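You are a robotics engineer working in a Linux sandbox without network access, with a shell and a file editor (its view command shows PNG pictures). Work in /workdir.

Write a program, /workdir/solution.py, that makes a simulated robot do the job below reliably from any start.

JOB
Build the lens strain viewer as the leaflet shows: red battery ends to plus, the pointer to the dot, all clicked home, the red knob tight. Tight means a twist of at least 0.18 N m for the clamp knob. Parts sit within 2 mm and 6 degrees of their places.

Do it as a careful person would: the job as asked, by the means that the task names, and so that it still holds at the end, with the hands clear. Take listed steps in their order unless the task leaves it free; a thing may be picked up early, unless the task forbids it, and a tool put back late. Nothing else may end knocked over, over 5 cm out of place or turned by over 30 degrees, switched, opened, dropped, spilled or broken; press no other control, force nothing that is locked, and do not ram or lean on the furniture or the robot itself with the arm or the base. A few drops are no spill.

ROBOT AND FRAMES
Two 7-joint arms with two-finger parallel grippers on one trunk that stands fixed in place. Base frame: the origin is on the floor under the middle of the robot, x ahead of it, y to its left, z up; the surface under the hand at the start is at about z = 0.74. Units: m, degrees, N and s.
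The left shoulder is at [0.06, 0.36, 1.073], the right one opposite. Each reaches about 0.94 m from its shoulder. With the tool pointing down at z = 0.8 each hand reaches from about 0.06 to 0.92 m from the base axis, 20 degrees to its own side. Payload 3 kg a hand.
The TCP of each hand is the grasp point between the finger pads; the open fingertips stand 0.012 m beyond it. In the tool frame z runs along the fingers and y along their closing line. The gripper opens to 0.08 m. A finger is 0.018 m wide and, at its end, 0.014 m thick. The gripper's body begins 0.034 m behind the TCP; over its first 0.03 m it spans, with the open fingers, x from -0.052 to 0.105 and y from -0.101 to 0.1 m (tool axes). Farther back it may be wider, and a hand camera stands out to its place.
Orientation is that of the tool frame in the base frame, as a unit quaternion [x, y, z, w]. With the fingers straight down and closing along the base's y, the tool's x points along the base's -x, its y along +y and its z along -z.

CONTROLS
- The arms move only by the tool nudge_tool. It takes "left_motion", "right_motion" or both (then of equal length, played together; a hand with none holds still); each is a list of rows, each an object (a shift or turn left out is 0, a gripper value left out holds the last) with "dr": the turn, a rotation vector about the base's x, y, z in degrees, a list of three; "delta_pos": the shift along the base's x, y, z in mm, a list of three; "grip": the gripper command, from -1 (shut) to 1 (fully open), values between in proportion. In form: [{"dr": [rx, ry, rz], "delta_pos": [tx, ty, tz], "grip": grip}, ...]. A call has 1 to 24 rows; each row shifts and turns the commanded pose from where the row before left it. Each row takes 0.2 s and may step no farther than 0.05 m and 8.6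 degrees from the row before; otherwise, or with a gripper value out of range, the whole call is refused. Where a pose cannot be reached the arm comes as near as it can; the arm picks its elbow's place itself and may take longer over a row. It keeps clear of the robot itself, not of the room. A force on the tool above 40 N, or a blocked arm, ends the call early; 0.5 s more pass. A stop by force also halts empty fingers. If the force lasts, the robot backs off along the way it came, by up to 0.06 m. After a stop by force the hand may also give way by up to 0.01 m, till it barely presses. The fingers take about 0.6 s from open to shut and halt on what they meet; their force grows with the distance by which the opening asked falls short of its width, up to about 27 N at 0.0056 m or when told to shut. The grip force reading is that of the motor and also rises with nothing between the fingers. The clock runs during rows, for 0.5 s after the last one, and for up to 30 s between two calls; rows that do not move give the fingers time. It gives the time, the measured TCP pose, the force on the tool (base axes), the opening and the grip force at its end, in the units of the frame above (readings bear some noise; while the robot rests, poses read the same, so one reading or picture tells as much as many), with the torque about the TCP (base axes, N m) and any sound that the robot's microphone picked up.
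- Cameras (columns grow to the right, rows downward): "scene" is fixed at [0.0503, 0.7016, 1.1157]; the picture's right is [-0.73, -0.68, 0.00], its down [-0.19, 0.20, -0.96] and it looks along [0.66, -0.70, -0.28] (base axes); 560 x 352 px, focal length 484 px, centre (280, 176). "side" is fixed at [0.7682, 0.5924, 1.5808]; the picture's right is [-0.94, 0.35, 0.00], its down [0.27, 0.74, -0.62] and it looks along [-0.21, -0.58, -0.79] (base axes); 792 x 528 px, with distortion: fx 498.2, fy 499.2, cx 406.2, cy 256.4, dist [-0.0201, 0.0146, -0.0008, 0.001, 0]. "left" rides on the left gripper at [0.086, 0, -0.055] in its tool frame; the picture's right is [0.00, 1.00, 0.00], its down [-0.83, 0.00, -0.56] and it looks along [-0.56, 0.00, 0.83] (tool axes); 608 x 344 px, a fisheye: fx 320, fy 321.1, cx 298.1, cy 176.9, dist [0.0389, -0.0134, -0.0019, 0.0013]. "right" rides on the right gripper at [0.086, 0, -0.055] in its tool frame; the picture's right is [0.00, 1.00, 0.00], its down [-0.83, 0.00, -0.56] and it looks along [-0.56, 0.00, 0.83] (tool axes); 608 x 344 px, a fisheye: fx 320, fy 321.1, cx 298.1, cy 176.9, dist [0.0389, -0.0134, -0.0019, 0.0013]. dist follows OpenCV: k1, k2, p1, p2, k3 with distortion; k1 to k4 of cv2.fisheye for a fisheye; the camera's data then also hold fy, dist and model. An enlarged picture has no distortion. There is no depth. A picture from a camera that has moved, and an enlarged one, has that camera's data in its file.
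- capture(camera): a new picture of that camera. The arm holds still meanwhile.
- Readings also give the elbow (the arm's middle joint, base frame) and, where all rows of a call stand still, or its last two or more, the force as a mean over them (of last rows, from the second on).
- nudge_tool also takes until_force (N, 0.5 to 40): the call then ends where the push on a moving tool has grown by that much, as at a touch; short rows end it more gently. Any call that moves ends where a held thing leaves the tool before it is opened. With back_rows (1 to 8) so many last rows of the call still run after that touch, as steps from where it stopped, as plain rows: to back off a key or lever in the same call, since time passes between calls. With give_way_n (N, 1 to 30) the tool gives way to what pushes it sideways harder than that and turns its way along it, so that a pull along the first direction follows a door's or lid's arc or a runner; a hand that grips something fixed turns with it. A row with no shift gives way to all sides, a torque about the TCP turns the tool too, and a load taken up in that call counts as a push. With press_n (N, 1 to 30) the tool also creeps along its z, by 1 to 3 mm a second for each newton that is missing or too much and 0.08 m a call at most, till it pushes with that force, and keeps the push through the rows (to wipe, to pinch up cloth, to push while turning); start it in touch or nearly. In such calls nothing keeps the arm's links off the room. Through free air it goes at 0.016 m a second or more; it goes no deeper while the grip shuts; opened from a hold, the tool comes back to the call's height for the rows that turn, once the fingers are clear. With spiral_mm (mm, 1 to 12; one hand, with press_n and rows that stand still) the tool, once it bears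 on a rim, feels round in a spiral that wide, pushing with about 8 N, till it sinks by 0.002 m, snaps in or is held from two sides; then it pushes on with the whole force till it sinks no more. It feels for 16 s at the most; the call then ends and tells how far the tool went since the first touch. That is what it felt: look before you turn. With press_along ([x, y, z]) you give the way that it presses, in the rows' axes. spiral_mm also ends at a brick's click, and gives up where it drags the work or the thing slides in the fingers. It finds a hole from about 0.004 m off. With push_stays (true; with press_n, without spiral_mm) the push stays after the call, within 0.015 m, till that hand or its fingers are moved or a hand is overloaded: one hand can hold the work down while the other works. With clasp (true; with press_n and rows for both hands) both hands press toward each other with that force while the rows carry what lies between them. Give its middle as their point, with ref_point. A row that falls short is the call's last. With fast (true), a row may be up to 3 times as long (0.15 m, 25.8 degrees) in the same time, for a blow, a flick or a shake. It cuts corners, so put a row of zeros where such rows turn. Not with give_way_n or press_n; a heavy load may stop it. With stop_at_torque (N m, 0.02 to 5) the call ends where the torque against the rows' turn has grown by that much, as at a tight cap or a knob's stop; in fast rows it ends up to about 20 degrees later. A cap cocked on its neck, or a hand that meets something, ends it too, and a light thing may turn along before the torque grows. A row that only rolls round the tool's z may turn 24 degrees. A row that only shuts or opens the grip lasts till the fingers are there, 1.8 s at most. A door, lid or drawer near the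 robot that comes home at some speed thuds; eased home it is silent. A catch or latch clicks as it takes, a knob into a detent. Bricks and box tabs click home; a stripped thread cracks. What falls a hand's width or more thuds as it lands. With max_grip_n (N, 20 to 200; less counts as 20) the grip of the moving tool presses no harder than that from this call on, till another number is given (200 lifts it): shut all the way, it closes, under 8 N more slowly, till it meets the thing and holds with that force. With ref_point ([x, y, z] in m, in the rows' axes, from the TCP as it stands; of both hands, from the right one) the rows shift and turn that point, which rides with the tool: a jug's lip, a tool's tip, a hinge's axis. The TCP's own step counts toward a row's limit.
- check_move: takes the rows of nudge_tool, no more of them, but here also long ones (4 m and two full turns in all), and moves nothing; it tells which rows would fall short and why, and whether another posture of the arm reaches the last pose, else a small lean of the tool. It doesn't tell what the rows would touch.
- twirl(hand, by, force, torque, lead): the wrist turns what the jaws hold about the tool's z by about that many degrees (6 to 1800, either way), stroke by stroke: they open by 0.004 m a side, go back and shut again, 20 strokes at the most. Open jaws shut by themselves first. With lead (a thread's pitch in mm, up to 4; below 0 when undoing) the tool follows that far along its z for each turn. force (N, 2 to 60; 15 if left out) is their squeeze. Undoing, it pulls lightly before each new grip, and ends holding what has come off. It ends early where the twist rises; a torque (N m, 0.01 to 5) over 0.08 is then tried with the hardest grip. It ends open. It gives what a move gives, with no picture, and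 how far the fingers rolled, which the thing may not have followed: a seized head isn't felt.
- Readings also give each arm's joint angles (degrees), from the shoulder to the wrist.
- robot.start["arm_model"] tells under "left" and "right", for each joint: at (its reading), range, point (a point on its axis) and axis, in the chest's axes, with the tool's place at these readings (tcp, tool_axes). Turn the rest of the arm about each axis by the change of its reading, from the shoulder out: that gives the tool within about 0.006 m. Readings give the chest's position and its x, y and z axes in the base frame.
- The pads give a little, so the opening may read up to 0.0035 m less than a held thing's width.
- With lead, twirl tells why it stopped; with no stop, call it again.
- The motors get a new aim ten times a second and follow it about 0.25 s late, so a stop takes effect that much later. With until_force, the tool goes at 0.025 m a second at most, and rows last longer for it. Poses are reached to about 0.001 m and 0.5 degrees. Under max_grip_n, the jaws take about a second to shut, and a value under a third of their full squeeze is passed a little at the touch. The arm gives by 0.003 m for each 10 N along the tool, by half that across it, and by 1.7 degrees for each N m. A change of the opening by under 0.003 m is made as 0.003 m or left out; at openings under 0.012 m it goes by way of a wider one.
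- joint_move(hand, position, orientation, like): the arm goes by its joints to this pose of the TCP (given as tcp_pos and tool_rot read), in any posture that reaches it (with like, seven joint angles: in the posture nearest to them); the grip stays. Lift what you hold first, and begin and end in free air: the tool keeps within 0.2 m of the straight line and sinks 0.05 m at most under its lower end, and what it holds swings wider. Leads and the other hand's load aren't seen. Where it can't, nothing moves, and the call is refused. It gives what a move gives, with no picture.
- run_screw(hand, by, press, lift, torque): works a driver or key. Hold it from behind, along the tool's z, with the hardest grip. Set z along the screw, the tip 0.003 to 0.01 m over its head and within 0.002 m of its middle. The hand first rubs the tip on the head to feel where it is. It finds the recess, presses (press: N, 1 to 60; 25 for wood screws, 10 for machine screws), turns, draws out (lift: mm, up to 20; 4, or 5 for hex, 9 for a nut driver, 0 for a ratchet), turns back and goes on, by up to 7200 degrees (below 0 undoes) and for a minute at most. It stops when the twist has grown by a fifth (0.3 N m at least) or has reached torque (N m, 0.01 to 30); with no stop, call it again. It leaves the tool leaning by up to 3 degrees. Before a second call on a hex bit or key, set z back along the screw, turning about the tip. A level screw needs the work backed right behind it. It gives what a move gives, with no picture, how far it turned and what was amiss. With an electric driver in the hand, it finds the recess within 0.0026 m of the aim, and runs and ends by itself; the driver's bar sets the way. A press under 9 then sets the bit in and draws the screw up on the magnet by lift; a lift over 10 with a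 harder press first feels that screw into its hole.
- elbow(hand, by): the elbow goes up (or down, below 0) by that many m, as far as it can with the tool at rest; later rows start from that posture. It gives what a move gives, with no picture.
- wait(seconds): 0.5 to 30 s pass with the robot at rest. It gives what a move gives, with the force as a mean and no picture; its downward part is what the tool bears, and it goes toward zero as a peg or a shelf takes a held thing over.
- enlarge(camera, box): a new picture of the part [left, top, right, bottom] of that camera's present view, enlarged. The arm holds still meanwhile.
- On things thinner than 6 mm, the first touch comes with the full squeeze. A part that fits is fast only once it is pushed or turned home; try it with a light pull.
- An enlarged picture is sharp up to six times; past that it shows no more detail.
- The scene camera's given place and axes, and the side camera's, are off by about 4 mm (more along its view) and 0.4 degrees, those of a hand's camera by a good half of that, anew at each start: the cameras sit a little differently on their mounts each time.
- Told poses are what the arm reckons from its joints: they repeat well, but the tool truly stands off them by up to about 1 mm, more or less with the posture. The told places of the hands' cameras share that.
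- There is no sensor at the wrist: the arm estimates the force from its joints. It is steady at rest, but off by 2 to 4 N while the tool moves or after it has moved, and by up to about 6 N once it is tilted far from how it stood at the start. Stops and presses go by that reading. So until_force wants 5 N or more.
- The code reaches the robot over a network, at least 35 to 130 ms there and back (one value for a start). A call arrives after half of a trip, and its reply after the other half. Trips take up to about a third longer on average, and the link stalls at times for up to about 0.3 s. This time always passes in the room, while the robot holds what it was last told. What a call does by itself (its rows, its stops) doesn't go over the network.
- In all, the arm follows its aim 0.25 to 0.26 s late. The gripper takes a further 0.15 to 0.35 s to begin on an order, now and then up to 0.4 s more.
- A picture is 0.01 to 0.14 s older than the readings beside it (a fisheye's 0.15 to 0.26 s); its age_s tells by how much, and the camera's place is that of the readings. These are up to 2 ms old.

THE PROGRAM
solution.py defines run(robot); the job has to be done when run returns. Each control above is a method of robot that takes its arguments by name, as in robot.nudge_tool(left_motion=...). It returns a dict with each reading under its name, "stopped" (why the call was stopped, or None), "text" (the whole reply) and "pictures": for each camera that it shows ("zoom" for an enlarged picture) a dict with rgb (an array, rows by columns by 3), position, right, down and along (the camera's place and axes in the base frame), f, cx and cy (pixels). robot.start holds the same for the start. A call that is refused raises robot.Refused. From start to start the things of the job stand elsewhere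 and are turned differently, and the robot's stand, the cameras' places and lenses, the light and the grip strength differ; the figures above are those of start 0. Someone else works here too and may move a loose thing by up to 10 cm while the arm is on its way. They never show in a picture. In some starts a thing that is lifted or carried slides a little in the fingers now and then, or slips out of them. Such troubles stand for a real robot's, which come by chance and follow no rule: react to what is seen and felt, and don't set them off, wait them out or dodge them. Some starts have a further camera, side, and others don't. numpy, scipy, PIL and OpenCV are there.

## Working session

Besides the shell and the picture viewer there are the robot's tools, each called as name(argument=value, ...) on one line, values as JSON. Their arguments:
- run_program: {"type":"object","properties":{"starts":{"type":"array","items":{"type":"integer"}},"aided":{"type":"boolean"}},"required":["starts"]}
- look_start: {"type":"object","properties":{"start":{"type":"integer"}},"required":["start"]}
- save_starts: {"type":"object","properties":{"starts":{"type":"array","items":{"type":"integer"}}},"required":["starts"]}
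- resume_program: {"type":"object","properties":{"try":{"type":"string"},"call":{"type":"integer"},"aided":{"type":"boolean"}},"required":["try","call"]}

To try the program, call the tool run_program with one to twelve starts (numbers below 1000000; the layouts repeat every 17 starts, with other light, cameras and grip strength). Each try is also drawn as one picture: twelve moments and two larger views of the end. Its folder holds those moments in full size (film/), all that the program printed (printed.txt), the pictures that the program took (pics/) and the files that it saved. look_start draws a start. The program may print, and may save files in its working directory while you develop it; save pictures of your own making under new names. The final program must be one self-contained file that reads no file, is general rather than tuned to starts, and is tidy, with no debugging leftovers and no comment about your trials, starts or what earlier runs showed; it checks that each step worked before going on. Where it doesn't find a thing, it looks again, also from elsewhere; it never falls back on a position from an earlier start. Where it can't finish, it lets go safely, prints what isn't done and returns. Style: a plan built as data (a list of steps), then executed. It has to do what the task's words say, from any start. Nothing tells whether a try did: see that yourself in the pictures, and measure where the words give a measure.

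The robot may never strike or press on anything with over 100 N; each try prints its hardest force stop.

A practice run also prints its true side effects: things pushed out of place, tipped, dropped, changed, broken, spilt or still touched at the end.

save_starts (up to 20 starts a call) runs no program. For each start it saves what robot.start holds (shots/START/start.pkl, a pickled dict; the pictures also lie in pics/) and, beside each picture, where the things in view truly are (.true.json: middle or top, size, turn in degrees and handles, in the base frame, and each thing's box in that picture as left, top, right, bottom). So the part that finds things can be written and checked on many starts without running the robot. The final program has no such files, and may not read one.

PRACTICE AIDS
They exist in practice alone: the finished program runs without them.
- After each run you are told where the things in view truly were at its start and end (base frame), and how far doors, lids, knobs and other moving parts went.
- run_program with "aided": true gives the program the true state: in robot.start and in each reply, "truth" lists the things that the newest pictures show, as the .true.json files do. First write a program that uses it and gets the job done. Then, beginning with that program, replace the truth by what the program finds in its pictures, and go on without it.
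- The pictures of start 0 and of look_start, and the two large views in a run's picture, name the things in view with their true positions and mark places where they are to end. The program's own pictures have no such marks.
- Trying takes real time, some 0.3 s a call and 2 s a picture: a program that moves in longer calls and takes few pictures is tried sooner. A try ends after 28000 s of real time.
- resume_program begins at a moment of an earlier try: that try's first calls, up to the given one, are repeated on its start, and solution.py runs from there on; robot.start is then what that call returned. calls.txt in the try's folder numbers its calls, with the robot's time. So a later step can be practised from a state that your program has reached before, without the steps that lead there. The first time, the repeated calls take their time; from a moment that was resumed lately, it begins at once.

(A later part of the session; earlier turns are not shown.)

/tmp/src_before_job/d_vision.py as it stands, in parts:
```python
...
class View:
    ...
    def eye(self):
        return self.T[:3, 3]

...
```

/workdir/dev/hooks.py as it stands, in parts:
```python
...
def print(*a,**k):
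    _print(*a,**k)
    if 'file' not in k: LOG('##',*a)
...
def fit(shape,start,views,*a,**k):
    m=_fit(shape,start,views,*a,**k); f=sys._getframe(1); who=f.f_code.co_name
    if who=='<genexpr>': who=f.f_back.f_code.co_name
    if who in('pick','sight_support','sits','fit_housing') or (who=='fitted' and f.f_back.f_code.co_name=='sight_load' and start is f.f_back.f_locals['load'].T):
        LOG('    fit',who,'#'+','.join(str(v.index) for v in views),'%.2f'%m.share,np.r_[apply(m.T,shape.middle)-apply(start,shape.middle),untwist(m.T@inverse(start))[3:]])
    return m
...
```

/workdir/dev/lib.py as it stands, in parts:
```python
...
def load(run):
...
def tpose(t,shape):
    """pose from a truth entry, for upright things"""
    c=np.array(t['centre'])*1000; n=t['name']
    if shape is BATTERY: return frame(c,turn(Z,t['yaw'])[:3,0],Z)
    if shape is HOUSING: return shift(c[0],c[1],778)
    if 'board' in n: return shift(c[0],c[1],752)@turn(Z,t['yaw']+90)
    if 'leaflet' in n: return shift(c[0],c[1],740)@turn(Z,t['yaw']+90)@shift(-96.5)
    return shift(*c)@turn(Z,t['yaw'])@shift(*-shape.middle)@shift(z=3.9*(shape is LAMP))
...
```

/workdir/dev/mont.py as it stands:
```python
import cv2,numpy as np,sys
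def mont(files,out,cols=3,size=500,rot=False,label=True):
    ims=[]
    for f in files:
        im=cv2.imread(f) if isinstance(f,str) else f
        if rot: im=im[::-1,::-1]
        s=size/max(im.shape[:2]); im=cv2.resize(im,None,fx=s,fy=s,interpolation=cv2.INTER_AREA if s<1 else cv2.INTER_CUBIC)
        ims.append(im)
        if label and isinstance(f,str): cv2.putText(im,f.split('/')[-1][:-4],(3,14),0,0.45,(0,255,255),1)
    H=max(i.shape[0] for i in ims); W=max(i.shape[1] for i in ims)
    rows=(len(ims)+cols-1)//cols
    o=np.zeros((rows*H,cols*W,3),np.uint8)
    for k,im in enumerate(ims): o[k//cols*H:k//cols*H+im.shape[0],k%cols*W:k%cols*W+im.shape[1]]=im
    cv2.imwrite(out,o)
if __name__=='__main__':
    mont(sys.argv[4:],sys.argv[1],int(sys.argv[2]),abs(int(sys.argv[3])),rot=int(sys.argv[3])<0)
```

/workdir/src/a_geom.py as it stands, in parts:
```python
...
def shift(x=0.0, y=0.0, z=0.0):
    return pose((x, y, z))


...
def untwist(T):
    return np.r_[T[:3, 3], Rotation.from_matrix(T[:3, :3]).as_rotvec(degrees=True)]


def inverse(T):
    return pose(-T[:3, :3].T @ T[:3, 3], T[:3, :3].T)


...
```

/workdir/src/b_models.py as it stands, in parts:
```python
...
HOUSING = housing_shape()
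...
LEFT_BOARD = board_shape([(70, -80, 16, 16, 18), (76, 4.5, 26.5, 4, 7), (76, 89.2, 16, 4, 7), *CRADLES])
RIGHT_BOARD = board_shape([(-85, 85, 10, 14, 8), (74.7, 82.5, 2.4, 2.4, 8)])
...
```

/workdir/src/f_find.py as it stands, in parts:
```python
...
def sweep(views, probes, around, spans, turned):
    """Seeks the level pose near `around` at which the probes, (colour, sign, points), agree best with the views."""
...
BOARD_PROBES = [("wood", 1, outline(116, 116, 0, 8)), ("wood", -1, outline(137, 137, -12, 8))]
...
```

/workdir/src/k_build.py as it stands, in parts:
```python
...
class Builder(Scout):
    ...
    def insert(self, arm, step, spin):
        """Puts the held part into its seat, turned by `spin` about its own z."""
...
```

```bash
cd /workdir && cat > /tmp/t.py <<'E'
import sys; sys.path.insert(0,'/workdir/dev')
from lib import *
import time
def fit_about(shape,start,views,reach,enough,*a,**k):
    best=None;n=0
    for x,y in sorted(product((0,-reach,reach),repeat=2),key=np.linalg.norm):
        m=fit(shape,shift(x,y)@start,views,*a,**k); n+=1
        best=m if best is None or m.share>best.share else best
        if best.share>enough: break
    return best,n
for run in ['033_start52','033_start64','033_start51','033_start53','033_start54','033_start65','030_start34','030_start36','030_start47','030_start48']:
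    V=load(run); print(run)
    for v in V[:16]:
        if 'look_round' in v.tag and v.radius==125 and np.allclose(v.mount,np.eye(4)):
            H=v.things['housing']; t=time.time()
            m0=fit(HOUSING,H,[v],(8,5,3,1.5,.8,.5))
            m,n=fit_about(HOUSING,H,[v],6,0.8,(8,5,3,1.5,.8,.5))
            print('  ',v.index,v.side,'%.2f'%m0.share,'%.2f'%m.share,n,untwist(inverse(H)@m.T),'%.1fs'%(time.time()-t))
E
python /tmp/t.py
```

```text
033_start52
   1 left 0.98 0.98 1 [-1.62 -2.16  4.23  0.08  0.02 -0.  ] 0.3s
   2 left 0.54 0.97 5 [ 8.8   0.11  4.2  -0.04 -0.2  -0.01] 0.8s
   3 left 0.95 0.95 1 [ 2.92  2.88  2.91  0.02 -0.13  0.06] 0.3s
   4 left 0.99 0.99 1 [ 3.5  -9.91  4.35 -0.05  0.06  0.01] 0.3s
   9 right 0.97 0.97 1 [-0.64 -0.83  2.26  0.02 -0.18 -0.02] 0.3s
   10 right 0.95 0.95 1 [-1.58  0.21  2.4   0.1   0.08 -0.03] 0.3s
   11 right 0.94 0.94 1 [-0.54 -0.59  2.07  0.19 -0.13 -0.02] 0.3s
   12 right 0.98 0.98 1 [-1.55 -1.46  2.07 -0.23  0.01 -0.02] 0.3s
033_start64
   1 left 0.99 0.99 1 [ 0.02  1.66  4.28 -0.11 -0.13 -0.04] 0.2s
   2 left 0.96 0.96 1 [ 6.79 -0.54  4.27 -0.03 -0.16 -0.05] 0.2s
   3 left 0.97 0.97 1 [ 4.78  2.96  3.48 -0.01 -0.14 -0.03] 0.2s
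   4 left 0.97 0.97 1 [ 1.79 -5.14  4.38 -0.05 -0.16 -0.04] 0.3s
   9 right 0.95 0.95 1 [ 0.04 -1.5   0.4  -0.11 -0.28 -0.09] 0.3s
   10 right 0.58 0.96 5 [ 8.81 -1.09  0.53  0.09 -0.01 -0.05] 0.8s
   11 right 0.93 0.93 1 [ 5.01 -3.63 -0.27  0.05 -0.22 -0.09] 0.3s
   12 right 0.99 0.99 1 [ 3.95  6.15  0.61 -0.31 -0.02 -0.03] 0.3s
033_start51
   2 left 0.96 0.96 1 [ 1.2  -0.64 -4.16  0.08  0.14 -0.01] 0.3s
   3 left 0.95 0.95 1 [-0.49  1.7  -3.87  0.11  0.11 -0.02] 0.3s
   4 left 0.96 0.96 1 [-0.94 -0.78 -3.31  0.2   0.09 -0.04] 0.3s
   5 left 0.97 0.97 1 [ 2.49  2.16 -3.84  0.09  0.11 -0.01] 0.3s
   10 right 0.97 0.97 1 [ 1.08  0.21 -0.07  0.13  0.12  0.06] 0.3s
   11 right 0.96 0.96 1 [-1.51 -2.74  0.16 -0.    0.2   0.06] 0.3s
   12 right 0.93 0.93 1 [-1.01 -0.66  0.58  0.12  0.17  0.1 ] 0.2s
   13 right 0.99 0.99 1 [ 2.92 -3.27 -0.17  0.    0.05  0.08] 0.3s
033_start53
   1 left 0.99 0.99 1 [ 0.19  0.01  1.77 -0.09  0.06  0.01] 0.3s
   2 left 0.97 0.97 1 [ 5.2   0.73  1.81  0.07 -0.09 -0.01] 0.3s
   3 left 0.97 0.97 1 [ 2.59  2.35  1.24 -0.01 -0.01 -0.02] 0.2s
   4 left 0.98 0.98 1 [ 3.42 -4.24  1.38 -0.12 -0.03 -0.02] 0.3s
   9 right 0.96 0.96 1 [ 1.29  0.48 -1.69  0.2   0.11  0.04] 0.3s
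   10 right 0.94 0.94 1 [-1.77 -2.39 -1.66 -0.29  0.12  0.04] 0.3s
   11 right 0.90 0.90 1 [-0.84  0.13 -1.08 -0.02  0.19  0.16] 0.3s
   12 right 0.98 0.98 1 [ 2.61 -3.44 -1.71  0.01 -0.32  0.08] 0.3s
033_start54
   1 left 0.96 0.96 1 [-0.6  -0.42  2.81  0.15 -0.11  0.02] 0.3s
   2 left 0.95 0.95 1 [-1.26  0.52  2.7  -0.08 -0.27 -0.01] 0.3s
   3 left 0.97 0.97 1 [-0.55  0.28  2.98  0.16 -0.26  0.01] 0.3s
   4 left 0.96 0.96 1 [ 0.    0.66  2.85 -0.08  0.09  0.01] 0.3s
   9 right 0.96 0.96 1 [-0.48 -0.01 -0.42  0.12  0.11 -0.03] 0.3s
   10 right 0.97 0.97 1 [-2.26 -3.   -0.31 -0.17 -0.14 -0.05] 0.3s
   11 right 0.95 0.95 1 [-2.31 -0.83  0.01 -0.18  0.11  0.01] 0.3s
   12 right 0.98 0.98 1 [ 1.07 -3.26 -0.44  0.13 -0.3  -0.05] 0.3s
033_start65
   1 left 0.99 0.99 1 [ 0.08  0.12  4.37  0.05 -0.07  0.02] 0.3s
   2 left 0.97 0.97 1 [ 5.21 -3.81  4.37  0.06 -0.29 -0.02] 0.3s
   3 left 0.98 0.98 1 [ 4.29  0.39  3.26  0.1  -0.28  0.01] 0.3s
   4 left 0.98 0.98 1 [-0.63 -6.26  4.3  -0.14 -0.19  0.02] 0.2s
   9 right 0.98 0.98 1 [ 0.24 -0.42 -1.13  0.15  0.    0.11] 0.3s
   10 right 0.96 0.96 1 [-0.32 -0.04 -1.08 -0.17  0.01  0.1 ] 0.3s
   11 right 0.94 0.94 1 [-0.05  0.15 -1.01 -0.07  0.07  0.14] 0.3s
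   12 right 0.98 0.98 1 [-0.63 -0.73 -0.91 -0.09 -0.31  0.1 ] 0.3s
030_start34
   2 left 0.94 0.94 1 [ 0.42 -0.98 -2.04  0.04 -0.09  0.  ] 0.3s
   3 left 0.95 0.95 1 [ 2.   -0.28 -2.05  0.12 -0.21 -0.01] 0.2s
   4 left 0.96 0.96 1 [ 0.83 -0.58 -1.98  0.21 -0.14 -0.04] 0.2s
   5 left 0.96 0.96 1 [ 1.72 -2.01 -2.25 -0.02 -0.18 -0.  ] 0.2s
   11 right 0.96 0.96 1 [-1.21 -0.72  2.61  0.12 -0.11 -0.03] 0.3s
   12 right 0.97 0.97 1 [ 3.65  3.98  2.47  0.14 -0.03 -0.04] 0.3s
   13 right 0.93 0.93 1 [ 3.   -0.    1.83  0.11 -0.08 -0.05] 0.3s
   14 right 0.98 0.98 1 [-3.05  5.53  2.6  -0.03 -0.12 -0.06] 0.3s
030_start36
   1 left 0.99 0.99 1 [ 0.75  0.06 -1.21 -0.06  0.16 -0.02] 0.3s
   2 left 0.97 0.97 1 [ 0.69  1.35 -1.14  0.03  0.02 -0.03] 0.3s
   3 left 0.97 0.97 1 [-0.15  0.7  -1.01  0.02  0.03 -0.03] 0.2s
   4 left 0.99 0.99 1 [ 1.75  0.87 -1.29 -0.1   0.07 -0.02] 0.3s
   10 right 0.97 0.97 1 [ 0.64 -0.3   1.    0.14 -0.04 -0.04] 0.3s
   11 right 0.96 0.96 1 [-0.14 -0.88  1.59  0.01  0.23 -0.04] 0.3s
   12 right 0.94 0.94 1 [ 0.5  -0.3   1.6   0.12  0.11 -0.06] 0.3s
   13 right 0.98 0.98 1 [ 0.56 -1.48  1.26 -0.27 -0.07 -0.03] 0.3s
030_start47
   1 left 0.97 0.97 1 [ 0.42 -1.11  2.28 -0.06 -0.23  0.03] 0.3s
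   2 left 0.96 0.96 1 [-1.42 -6.15  2.62 -0.15  0.1   0.  ] 0.2s
   3 left 0.97 0.97 1 [ 1.24 -3.97  1.91 -0.13 -0.13  0.06] 0.3s
   4 left 0.97 0.97 1 [-5.24 -2.02  2.18  0.16  0.07  0.03] 0.3s
   9 right 0.94 0.94 1 [ 0.55 -0.68  1.74 -0.1   0.07 -0.02] 0.3s
   10 right 0.97 0.97 1 [ 3.92  0.81  1.9  -0.01 -0.09 -0.02] 0.3s
   11 right 0.94 0.94 1 [ 2.96 -1.08  1.13 -0.19 -0.04  0.03] 0.3s
   12 right 0.99 0.99 1 [ 1.09  3.3   1.72  0.06  0.05 -0.01] 0.2s
030_start48
   1 left 0.99 0.99 1 [ 0.55  0.51  6.04 -0.19 -0.02 -0.05] 0.2s
   2 left 0.96 0.96 1 [ 3.68  2.72  6.2   0.19  0.13 -0.08] 0.2s
   3 left 0.97 0.97 1 [ 1.81  3.44  5.67 -0.12 -0.   -0.08] 0.2s
   4 left 0.98 0.98 1 [ 4.05 -1.21  6.03  0.06 -0.18 -0.09] 0.2s
   9 right 0.98 0.98 1 [ 0.84 -0.89  1.85  0.13  0.23  0.11] 0.2s
   10 right 0.96 0.96 1 [ 1.89 -0.82  1.95 -0.17 -0.1   0.12] 0.3s
   11 right 0.94 0.94 1 [ 1.66 -1.16  1.64 -0.15  0.09  0.17] 0.3s
   12 right 0.99 0.99 1 [ 1.55  0.11  1.77  0.17 -0.17  0.14] 0.3s
```

```bash
cd /workdir && cat >> src/d_vision.py <<'E'


def fit_about(shape, start, views, reach, enough, *settings, **more):
    """Fits a shape whose parallel edges invite a false match: from starts all round, till the share is enough."""
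    matches = []
    for x, y in sorted(product((0, -reach, reach), repeat=2), key=np.linalg.norm):
        matches.append(fit(shape, shift(x, y) @ start, views, *settings, **more))
        if matches[-1].share > enough:
            break
    return max(matches, key=lambda match: match.share)
E
cat > /tmp/t.py <<'E'
import sys; sys.path.insert(0,'/workdir/dev')
from lib import *
import time
for run in ['033_start52','033_start64','033_start51','033_start53','033_start54','033_start65','030_start34','030_start36','030_start47','030_start48']:
    V=load(run); print(run)
    for side,name,shape in (('left','left strain viewer parts board',LEFT_BOARD),('right','right strain viewer parts board',RIGHT_BOARD)):
        W=[v for v in V[:20] if v.side==side and v.radius==270 and not np.allclose(v.mount,np.eye(4))][:3]
        tr=[t for v in W for t in v.truth or [] if t['name']==name]
        if not tr: continue
        Tt=tpose(tr[0],shape); H=W[0].things['housing']; out=1 if side=='left' else -1
        around=shift(-25,0,-8)@shift(*H[:3,3]+(-10,290*out,-18))
        T,score=sweep(W,BOARD_PROBES,around,(130,130),42)
        t=time.time()
        m0=fit(shape,T,W,(3,1.5,.8),(9,9,.1,.01,.01,5)); 
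        m=fit_about(shape,T,W,4,0.85,(3,1.5,.8),(9,9,.1,.01,.01,5))
        mt=fit(shape,Tt,W,(1.5,.8),(9,9,.1,.01,.01,5))
        f=lambda A: untwist(inverse(Tt)@A)[[0,1,2,5]]
        print('  ',side,len(W),'sweep %.2f'%score,f(T),'| %.2f'%m0.share,f(m0.T),'| %.2f'%m.share,f(m.T),'| true %.2f'%mt.share,f(mt.T),'%.1fs'%(time.time()-t))
E
python /tmp/t.py
```

```text
033_start52
   left 3 sweep 0.88 [ 2.3  -3.22 -0.79  1.5 ] | 0.43 [ 2.07 -1.58 -0.8   0.31] | 0.43 [ 2.07 -1.58 -0.8   0.31] | true 0.37 [ 1.65  0.73 -0.02  0.25] 2.7s
   right 3 sweep 0.83 [3.92 3.05 0.05 1.5 ] | 0.77 [-0.28 -0.16  0.   -0.11] | 0.78 [-0.27 -0.17  0.   -0.11] | true 0.78 [-0.26 -0.16 -0.05 -0.11] 0.7s
033_start64
   left 3 sweep 0.85 [ 1.77 -5.19  0.18  0.  ] | 0.40 [ 1.03 -6.2   0.16 -0.16] | 0.67 [ 0.97 -0.69  0.14 -0.13] | true 0.68 [ 1.   -0.69 -0.04 -0.14] 2.6s
   right 3 sweep 0.87 [ 3.26 -4.99 -1.29 -1.  ] | 0.48 [ 0.88 -2.53 -1.29 -0.44] | 0.59 [-1.69 -2.52 -1.29 -0.46] | true 0.35 [-0.61 -0.79 -0.01  0.48] 0.6s
033_start51
   left 3 sweep 0.90 [ 1.68  5.19 -0.1   0.  ] | 0.44 [-1.54  3.5  -0.13 -0.19] | 0.72 [-1.51  0.72 -0.15 -0.13] | true 0.72 [-1.5   0.73 -0.05 -0.12] 2.4s
   right 3 sweep 0.86 [ 0.16  6.19 -0.02 -0.5 ] | 0.51 [-0.17  4.87 -0.03 -0.66] | 0.76 [-0.21 -0.23 -0.05 -0.55] | true 0.75 [-0.19 -0.24 -0.03 -0.56] 0.6s
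033_start53
   left 3 sweep 0.85 [-2.17  1.77 -0.01 -1.5 ] | 0.40 [ 0.08 -0.1  -0.02 -0.57] | 0.52 [ 0.25 -1.07 -0.03  0.02] | true 0.52 [ 0.22 -1.03 -0.02  0.04] 2.5s
   right 3 sweep 0.73 [ 1.33  5.31 -0.11 -1.  ] | 0.45 [-0.47  2.92 -0.13 -0.59] | 0.74 [-0.54 -0.78 -0.14 -0.53] | true 0.72 [-0.53 -0.78 -0.03 -0.53] 0.7s
033_start54
   left 3 sweep 0.89 [-0.95  1.29  0.12  1.  ] | 0.73 [0.95 0.15 0.07 0.61] | 0.73 [0.95 0.15 0.07 0.61] | true 0.73 [ 0.93  0.14 -0.05  0.61] 2.6s
   right 3 sweep 0.82 [1.82 5.54 0.04 0.  ] | 0.46 [ 0.6   3.21  0.02 -0.24] | 0.77 [ 0.71 -0.1  -0.    0.06] | true 0.73 [ 0.2  -0.11 -0.05  0.1 ] 0.7s
033_start65
   left 3 sweep 0.56 [4.02 3.96 0.16 0.  ] | 0.36 [0.6  1.92 0.14 0.36] | 0.69 [0.66 0.01 0.11 0.33] | true 0.71 [ 0.68  0.   -0.05  0.34] 2.6s
   right 3 sweep 0.84 [ 0.35  3.26 -0.06  1.  ] | 0.77 [ 0.37 -0.27 -0.09  0.48] | 0.77 [ 0.36 -0.27 -0.09  0.48] | true 0.77 [ 0.37 -0.28 -0.03  0.48] 0.7s
030_start34
   left 3 sweep 0.90 [ 1.98  5.28 -0.11  0.  ] | 0.42 [ 0.02  3.32 -0.13 -0.02] | 0.73 [ 0.03  0.31 -0.16  0.11] | true 0.71 [-0.03  0.31 -0.05  0.11] 2.7s
   right 3 sweep 0.86 [ 2.61  6.43  0.08 -0.5 ] | 0.48 [ 0.93  5.63  0.06 -0.55] | 0.82 [ 0.89  0.31  0.05 -0.46] | true 0.81 [ 0.85  0.32 -0.03 -0.46] 0.7s
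030_start36
   left 3 sweep 0.81 [-1.67  2.36 -0.06 -1.5 ] | 0.70 [-0.36  0.2  -0.11 -0.31] | 0.71 [-0.35  0.2  -0.11 -0.31] | true 0.70 [-0.37  0.2  -0.05 -0.29] 2.7s
   right 3 sweep 0.73 [ 0.03  3.14  0.07 -1.  ] | 0.73 [-0.76 -0.87  0.04 -0.33] | 0.74 [-0.76 -0.87  0.04 -0.34] | true 0.75 [-0.78 -0.86 -0.03 -0.34] 0.8s
030_start47
   left 3 sweep 0.75 [-3.11  0.85  0.13 -1.5 ] | 0.69 [-0.86  0.11  0.1  -0.46] | 0.70 [-0.8   0.1   0.1  -0.46] | true 0.71 [-0.81  0.09 -0.04 -0.46] 2.7s
   right 3 sweep 0.78 [ 0.11 -5.07  0.07 -1.  ] | 0.77 [-0.69 -0.19  0.02 -0.31] | 0.77 [-0.7  -0.18  0.02 -0.3 ] | true 0.77 [-0.71 -0.17 -0.05 -0.3 ] 0.7s
030_start48
   left 3 sweep 0.94 [-0.67  2.11  0.38  1.5 ] | 0.72 [-0.3  -0.14  0.34  0.28] | 0.73 [-0.4  -0.12  0.34  0.32] | true 0.74 [-0.39 -0.16 -0.04  0.27] 2.8s
   right 3 sweep 0.84 [ 2.09  3.19  0.15 -0.5 ] | 0.73 [-0.27 -0.47  0.1   0.41] | 0.73 [-0.28 -0.48  0.1   0.41] | true 0.75 [-0.3  -0.46 -0.04  0.4 ] 0.8s
```

```bash
cd /workdir && grep -h "fit fit_housing" runs/03[03]*/log.txt runs/029*/log.txt | awk '{print $6}' | sort | uniq -c | tr '\n' ';'; echo; grep -h "fit sight_support" runs/03[03]*/log.txt runs/029*/log.txt | awk '{print $6}' | sort | uniq -c| tr '\n' ';'; echo;  grep -h "fit sits" runs/03[03]*/log.txt runs/029*/log.txt | awk '{print $6}' | sort | uniq -c| tr '\n' ';'; echo; grep -h "fit pick" runs/03[03]*/log.txt runs/029*/log.txt | awk '{print $6}' | sort | uniq -c| tr '\n' ';'; echo; cat runs/033_start65/log.txt | cut -c1-200 | head -150
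```

```text
      1 0.10;      1 0.39;      1 0.40;      2 0.42;      1 0.57;      1 0.60;      1 0.68;      2 0.69;      1 0.71;      1 0.72;      1 0.75;      1 0.78;      1 0.81;      1 0.82;      1 0.83;      3 0.84;      2 0.85;      1 0.86;      1 0.88;      3 0.89;      6 0.90;      5 0.91;      3 0.92;      4 0.93;      2 0.94;      2 0.95;     10 0.97;     12 0.98;      8 0.99;
      2 0.64;      1 0.65;      1 0.66;      1 0.68;      1 0.70;      1 0.71;      1 0.75;      3 0.77;      3 0.78;      2 0.80;      3 0.81;      1 0.82;      4 0.85;      1 0.89;      2 0.90;      4 0.91;      3 0.92;      2 0.93;      1 0.94;      2 0.96;      2 0.97;      2 0.98;      2 0.99;      1 1.00;
      1 0.40;      1 0.50;      1 0.75;      1 0.76;      1 0.77;      1 0.78;      1 0.82;      1 0.84;      1 0.85;      1 0.86;      2 0.88;      1 0.90;      2 0.91;      3 0.92;      3 0.93;      5 0.94;      3 0.95;      3 0.96;      2 0.97;      6 0.98;      7 0.99;     20 1.00;
      1 0.07;      1 0.57;      1 0.73;      1 0.78;      1 0.79;      2 0.80;      1 0.82;      4 0.83;      6 0.84;      4 0.85;      3 0.86;      4 0.87;      3 0.88;      6 0.89;      4 0.90;      4 0.91;      4 0.92;      8 0.93;      3 0.94;      6 0.95;     12 0.96;     18 0.97;     31 0.98;     71 0.99;     55 1.00;
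[17 21]   calibrate left True [-0.9  0.2  5.5 -0.1  0.1 -0.2] [579.6 -44.6 778.2   0.    0.    0.1]
[43 56]   calibrate right True [ 0.7  1.  -0.8  0.1 -0.1 -0.1] [579.1 -44.7 777.9   0.    0.    0.2]
[52 68]   spot column [20] #0.. 0s at [613. 194. 821.] tilt 0 yaw 6 | err [0.9 0.2 0.2] true tilt 0 yaw -84
[52 68]   spot filter arm [20] #0.. 5s at [605. 316. 770.] tilt 0 yaw -84 | err [ 0.5  0.  -1.2] true tilt 0 yaw -84
[52 68]   spot cover [20] #0.. 2s at [494. 313. 760.] tilt 3 yaw 131 | err [ 1.6 -0.  -1. ] true tilt 0 yaw -49
[52 68]   spot battery 1 [20] #0.. 10s at [469. 171. 759.] tilt 90 yaw -112 | err [ 0.4 -0.5 -0.1] true tilt 0 yaw 161
[52 68]   spot battery 2 [20] #0.. 10s at [655. 157. 759.] tilt 90 yaw 97 | err [0.9 0.6 0. ] true tilt 0 yaw -174
[52 68]   spot eyepiece [20] #0.. 3s at [ 562. -465.  759.] tilt 32 yaw -81 | err [ 0.1  0.2 -0.6] true tilt 31 yaw 66
[52 68]   spot teal ring [20] #0.. 7s at [ 476. -447.  759.] tilt 1 yaw 59 | err [ 0.5 -0.5  0.6] true tilt 0 yaw 124
[52 68]   spot yellow ring [20] #0.. 4s at [ 549. -327.  761.] tilt 1 yaw 0 | err [0.4 0.1 0.2] true tilt 0 yaw -50
[52 68]   spot diffuser cup [20] #0.. 2s at [ 561. -240.  767.] tilt 2 yaw -0 | err [0.4 0.7 0.6] true tilt 0 yaw -11
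[52 68]   spot clamp knob [20] #0.. 7s at [ 677. -197.  754.] tilt 88 yaw 4 | err [0.6 0.7 0.2] true tilt 90 yaw -86
[52 68]   spot lamp [20] #0.. 6s at [ 427. -223.  763.] tilt 10 yaw 62 | err [ 0.1 -1.6 -0.1] true tilt 0 yaw 146
[52 68]   spot dimmer knob [20] #0.. 6s at [ 683. -277.  752.] tilt 88 yaw -175 | err [ 0.4  1.1 -0.3] true tilt 90 yaw -84
[52 68] ===== battery 1 real 225
[60 110]   inspect battery 1 #16,17 1s at [469. 171. 759.] tilt 91 yaw -126 | err [ 0.2 -0.4  0.4] true tilt 0 yaw 161
[60 110]   choose Building left 0s price 7 play 18 tilt 1>0 goal [542. -73. 765.] tilt 90
[64 114]     fit pick #18 1.00 [ 0.8 -0.5  1.1 -0.  -0.  -0.4]
[64 114]     fit pick #18,16,17 0.97 [-0.1 -0.1 -0.2  0.2  0.7 -0.4]
[74 125]   picked gap 13.1/14.0
[78 131]     fit fit_housing #19 0.98 [ 0.5  0.   0.  -0.  -0.  -0.1]
[81 134]     fit fitted #20 1.00 [ 0.9  0.   0.1 -0.   0.4 -0.1]
[82 134]     fit sight_support #21 0.91 [-0.  -0.1  0.1 -0.  -0.   0. ]
[85 138]   lower False height 15.4 off [ 0.6 -0.5] [ 0.2 -0.6  2.3]
[87 140]     fit sight_support #22 0.90 [ 0.2 -0.3  0.4 -0.  -0.   0. ]
[90 141]     fit fitted #23 1.00 [ 0.2  0.  -0.2  0.  -0.4  0.1]
[91 141]     fit sight_support #24 0.91 [-0.3 -0.2  0.3 -0.  -0.  -0. ]
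[99 152]     ! nudge_tool ['the left tool went since the first touch: [-0.0001, 0.0017, -0.0094]', 'stopped in row 4 (left hand): it sank and bears again, or is held from two sides; the commanded pose
[99 152]   lower True height 5.9 off [0.1 1.6] [-0.1 -2.   0.4]
[108 164]     ! nudge_tool ['heard: snap']
[109 165]   push True steps 9 moved [-0.2  0.1 -6.6] max [ 3.  -4.2 17.9]
[113 171]     fit sits #25 0.85 [-0.2  0.1  0.8  0.5  0.  -0.6]
[113 171]   confirmed at [543. -73. 765.] tilt 90 yaw 0 | err [ 0.6 -0.3 -0.6] true tilt 2 yaw -91
[113 171] ## battery 1: built in
[113 171] ===== battery 2 real 296
[121 180]   inspect battery 2 #26,27 1s at [655. 158. 759.] tilt 91 yaw 99 | err [ 0.6  0.7 -0.3] true tilt 9 yaw -174
[121 180]   choose Building left 1s price 25 play 18 tilt 11>12 goal [542. -16. 765.] tilt 90
[127 190]     fit pick #28 1.00 [-0.4  0.   0.5 -0.   0.1  0.3]
[127 190]     fit pick #28,26,27 0.99 [-0.   0.  -0.   0.  -0.1  0.1]
[132 198]   picked gap 13.4/14.0
[137 206]     fit fit_housing #29 0.97 [-0.1 -0.2  0.   0.  -0.  -0. ]
[140 209]     fit fitted #30 0.99 [ 0.9  0.   0.   0.   0.6 -0.1]
[141 209]     fit sight_support #31 0.96 [-0.1  0.3  0.1 -0.  -0.   0. ]
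[148 217]   lower True height 5.2 off [0.3 0. ] [ 1.2 -1.6 -1.1]
[154 225]     ! nudge_tool ['heard: snap']
[155 226]   push True steps 6 moved [-0.7  0.2 -4.5] max [ 2.9 -3.3  9.5]
[159 231]     fit sits #32 0.88 [-0.7  0.2  0.6  1.7  0.  -0.4]
[159 231]   confirmed at [542. -16. 765.] tilt 90 yaw -180 | err [ 1.4 -0.4 -0.5] true tilt 9 yaw -90
[159 231] ## battery 2: built in
[159 231] ===== cover real 348
[165 239]   inspect cover #33,34 1s at [493. 313. 760.] tilt 0 yaw 131 | err [ 1.3 -0.3 -0.8] true tilt 0 yaw -49
[165 239]   choose Building left 0s price 2 play 18 tilt 0>0 goal [542. -45. 775.] tilt 0
[169 242]     fit pick #35 0.90 [-0.3  0.2 -0.1 -0.1 -0.2 -0.1]
[169 242]     fit pick #35,33,34 0.88 [-0.3  0.2 -0.1 -0.1 -0.3 -0.1]
[174 250]   picked gap 7.4/8.0
[179 255]     fit fit_housing #36 0.60 [ 0.3  0.2  0.  -0.  -0.   0.2]
[182 258]     fit fitted #37 0.80 [-0.1  0.1  0.5 -0.  -0.  -0. ]
[183 258]     fit sight_support #38 0.75 [-0.4 -0.   0.  -0.  -0.  -0.1]
[185 261]   lower True height 0.3 off [ 0.4 -0.5] [ 1.  -0.7  3.8]
[189 266]     ! nudge_tool ['heard: snap']
[190 268]   push True steps 4 moved [-0.6  0.3 -1.1] max [ 2.  -1.6 13.3]
[194 272]     fit sits #39 0.98 [-0.4  0.  -0.7  0.1  0.  -0.1]
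[194 272]   confirmed at [543. -45. 783.] tilt 0 yaw 90 | err [0.7 0.2 0.3] true tilt 0 yaw -90
[194 272] ## cover: built in
[194 272] ===== dimmer knob real 384
[206 288]   inspect dimmer knob #40,41 1s at [ 683. -278.  751.] tilt 91 yaw -5 | err [-0.   0.2 -0.9] true tilt 90 yaw -84
[206 288]   choose Moving right 2s price 73 play 18 tilt 1>0 goal [ 730. -294.  752.] tilt 90
[212 301]     fit pick #42 0.97 [ 0.2  0.   0.2 -0.   0.1 -0.1]
[212 301]     fit pick #42,40,41 0.97 [ 0.  -0.   0.1  0.  -0.  -0.1]
[222 312]   picked gap 23.4/24.0
[227 318]     fit fitted #43 1.00 [-0.4 -0.2  0.6  0.  -0.1 -0.1]
[242 341]   inspect dimmer knob #44,45 0s at [ 731. -302.  751.] tilt 90 yaw 139 | err [-0.1  0.2 -0.8] true tilt 90 yaw 0
[242 341]   choose Moving right 1s price 77 play 18 tilt 6>6 goal [ 730. -294.  752.] tilt 90
[249 356]     fit pick #46 0.99 [-0.1  0.2  0.   0.2 -0.   0.4]
[249 356]     fit pick #46,44,45 0.96 [-0.1  0.1  0.1  0.2 -0.   0.5]
[259 367]   picked gap 23.4/24.0
[265 381]     fit fitted #47 1.00 [-0.5 -0.2 -0.  -0.   0.   0.2]
[280 404]   inspect dimmer knob #48,49 0s at [ 730. -302.  751.] tilt 90 yaw -51 | err [-0.6  0.5 -0.6] true tilt 90 yaw 180
[280 404]   choose Moving right 3s price 47 play 18 tilt 30>42 goal [ 732. -303.  743.] tilt 18
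[285 412]     fit pick #50 1.00 [ 0.4  0.6 -0.  -0.1 -0.   0.2]
[285 412]     fit pick #50,48,49 0.98 [ 0.1 -0.  -0.  -0.2  0.   0.2]
[290 421]   picked gap 23.4/24.0
[296 435]     fit fitted #51 1.00 [-0.2 -0.2  0.6 -0.  -0.7 -0.2]
[310 458]   inspect dimmer knob #52,53 0s at [ 728. -301.  748.] tilt 1 yaw -4 | err [-0.6  0.3 -0.5] true tilt 0 yaw 86
[310 458]   choose Building right 0s price 6 play 18 tilt 1>0 goal [ 613. -111.  778.] tilt 0
[315 463]     fit pick #54 1.00 [ 0.3  0.1  0.2  0.3  0.5 -0. ]
[315 463]     fit pick #54,52,53 0.97 [ 0.1  0.   0.   0.8 -0.6  0. ]
[320 471]   picked gap 23.4/24.0
[324 478]     fit fit_housing #55 0.91 [-1.5 -0.3 -0.   0.   0.  -0. ]
[327 481]     fit fitted #56 1.00 [-0.5 -0.1  0.7 -0.   0.7 -0. ]
[328 481]     fit sight_support #57 1.00 [ 0.1  0.2  0.1 -0.  -0.  -0.1]
[332 485]   lower False height 9.2 off [ 0.1 -0.1] [1.5 0.8 0.1]
[334 487]     fit sight_support #58 0.99 [ 0.1  0.2 -0.   0.  -0.  -0.1]
[337 488]     fit fitted #59 1.00 [-0.3 -0.1  0.2 -0.  -0.2  0. ]
[338 488]     fit sight_support #60 0.99 [-0.   0.2 -0.2  0.  -0.  -0.1]
[340 492]   lower True height 1.5 off [0.  0.2] [0.  0.4 2.2]
[347 501]     ! nudge_tool ['heard: snap']
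[348 502]   push True steps 7 moved [-0.1 -0.6 -1.9] max [ 2.5  3.  18.8]
[352 507]     fit sits #61 1.00 [-0.2 -0.3 -0.5  0.   0.2  0. ]
[352 507]   confirmed at [ 611. -111.  786.] tilt 0 yaw -180 | err [-0.6  0.2 -0.3] true tilt 0 yaw -85
[352 507] ## dimmer knob: built in
[352 507] ===== lamp real 570
[361 519]   inspect lamp #62,63,64 2s at [ 427. -221.  763.] tilt 0 yaw 62 | err [-0.3 -0.2 -0.4] true tilt 0 yaw 146
[361 519]   choose Building right 0s price 2 play 18 tilt 0>0 goal [609. -45. 786.] tilt 0
[365 526]     fit pick #65 1.00 [ 0.4  0.4 -0.7  0.4 -0.1  0. ]
[365 526]     fit pick #65,62,63,64 0.92 [ 0.   0.  -0.   0.   0.1  0. ]
[375 538]   picked gap 25.0/26.0
[379 542]     fit fit_housing #66 0.97 [ 0.3 -0.1 -0.  -0.   0.  -0.1]
[382 545]     fit fitted #67 1.00 [-0.5 -0.2  1.1 -0.1  0.   0. ]
[383 545]     fit sight_support #68 0.98 [-0.2  0.2  0.  -0.  -0.   0. ]
[390 552]   lower False height 7.8 off [0.4 0.7] [-0.1  1.7  0.1]
[392 553]     fit sight_support #69 0.97 [-0.4 -0.  -0.3 -0.  -0.   0. ]
[395 555]     fit fitted #70 1.00 [-0.3 -0.1  0.1 -0.   0.5  0. ]
[396 555]     fit sight_support #71 0.96 [-0.2  0.2 -0.1 -0.  -0.  -0. ]
[400 566]     ! nudge_tool ['the right tool went since the first touch: [0.0003, -0.0004, -0.0032]', 'stopped in row 4 (right hand): it sank and bears again, or is held from two sides; the commanded p
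[400 566]   lower True height 4.6 off [ 1.  -0.5] [ 0.   5.2 -0.9]
[410 580]     ! nudge_tool ['heard: snap']
[411 581]   push True steps 10 moved [-0.8 -0.7 -5. ] max [ 1.7  5.6 21.3]
[415 586]     fit sits #72 1.00 [ 0.1 -0.8  0.6  0.8  2.3  0. ]
[415 586]   confirmed at [609. -45. 789.] tilt 0 yaw 0 | err [ 0.5  1.  -2.1] true tilt 5 yaw 89
[415 586] ## lamp: built in
[415 586] ===== diffuser cup real 672
[421 594]   inspect diffuser cup #73,74 0s at [ 561. -241.  766.] tilt 1 yaw -0 | err [ 0.2  0.4 -0. ] true tilt 0 yaw -11
[421 594]   choose Building right 0s price 0 play 18 tilt 1>0 goal [609. -45. 778.] tilt 0
[425 598]     fit pick #75 1.00 [-0.  -0.1 -0.  -0.6 -0.1 -0. ]
[425 598]     fit pick #75,73,74 1.00 [ 0.  -0.1 -0.1 -0.4 -0.  -0. ]
[430 606]   picked gap 45.4/46.0
[434 611]     fit fit_housing #76 0.93 [-1.3  0.6 -0.  -0.  -0.  -1.3]
[437 614]     fit fitted #77 1.00 [-0.4 -0.2  0.6 -0.1  0.2  0. ]
[438 614]     fit sight_support #78 0.81 [ 0.  -0.1 -0.3 -0.  -0.   0.1]
[445 621]   lower True height -0.0 off [0.1 0.3] [0.  0.3 4.1]
[445 621]   push True steps -1 moved [0. 0. 0.] max [0.  0.3 4.1]
[449 626]     fit sits #79 0.98 [-0.3  0.  -0.5 -0.1  0.1  0. ]
[449 626]   confirmed at [608. -45. 792.] tilt 0 yaw -1 | err [ 0.2 -0.1 -0.1] true tilt 0 yaw -12
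[449 626] ## diffuser cup: built in
[449 626] ===== teal ring real 718
[455 635]   inspect teal ring #80,81 1s at [ 476. -446.  758.] tilt 1 yaw 59 | err [ 0.2 -0.1  0.1] true tilt 0 yaw 124
[455 635]   choose Building right 0s price 1 play 18 tilt 1>0 goal [608. -45. 797.] tilt 0
[459 641]     fit pick #82 0.99 [ 0.  -0.1 -0.2  0.4  0.3 -0. ]
[459 641]     fit pick #82,80,81 0.97 [-0.  -0.  -0.   0.   0.1  0. ]
[464 649]   picked gap 54.1/55.0
[468 652]     fit fit_housing #83 0.90 [ 0.1 -0.1  0.  -0.  -0.   0. ]
[471 656]     fit fitted #84 1.00 [ 0.1 -0.2  0.3 -0.2 -0.2 -0. ]
[472 656]     fit sight_support #85 0.85 [ 0.   0.7  0.1 -0.   0.  -0. ]
[479 663]   lower True height -0.3 off [-0.5 -0.3] [ 2.2 -0.1  3.3]
[479 663]   push True steps -1 moved [0. 0. 0.] max [ 2.2 -0.1  3.3]
[483 667]     fit sits #86 0.99 [ 0.  -0.1 -0.2 -0.2 -0.  -0. ]
[483 667]   confirmed at [608. -45. 803.] tilt 0 yaw 59 | err [ 0.2 -0.2 -0.8] true tilt 0 yaw 124
[483 667] ## teal ring: built in
[483 667] ===== column real 771
```

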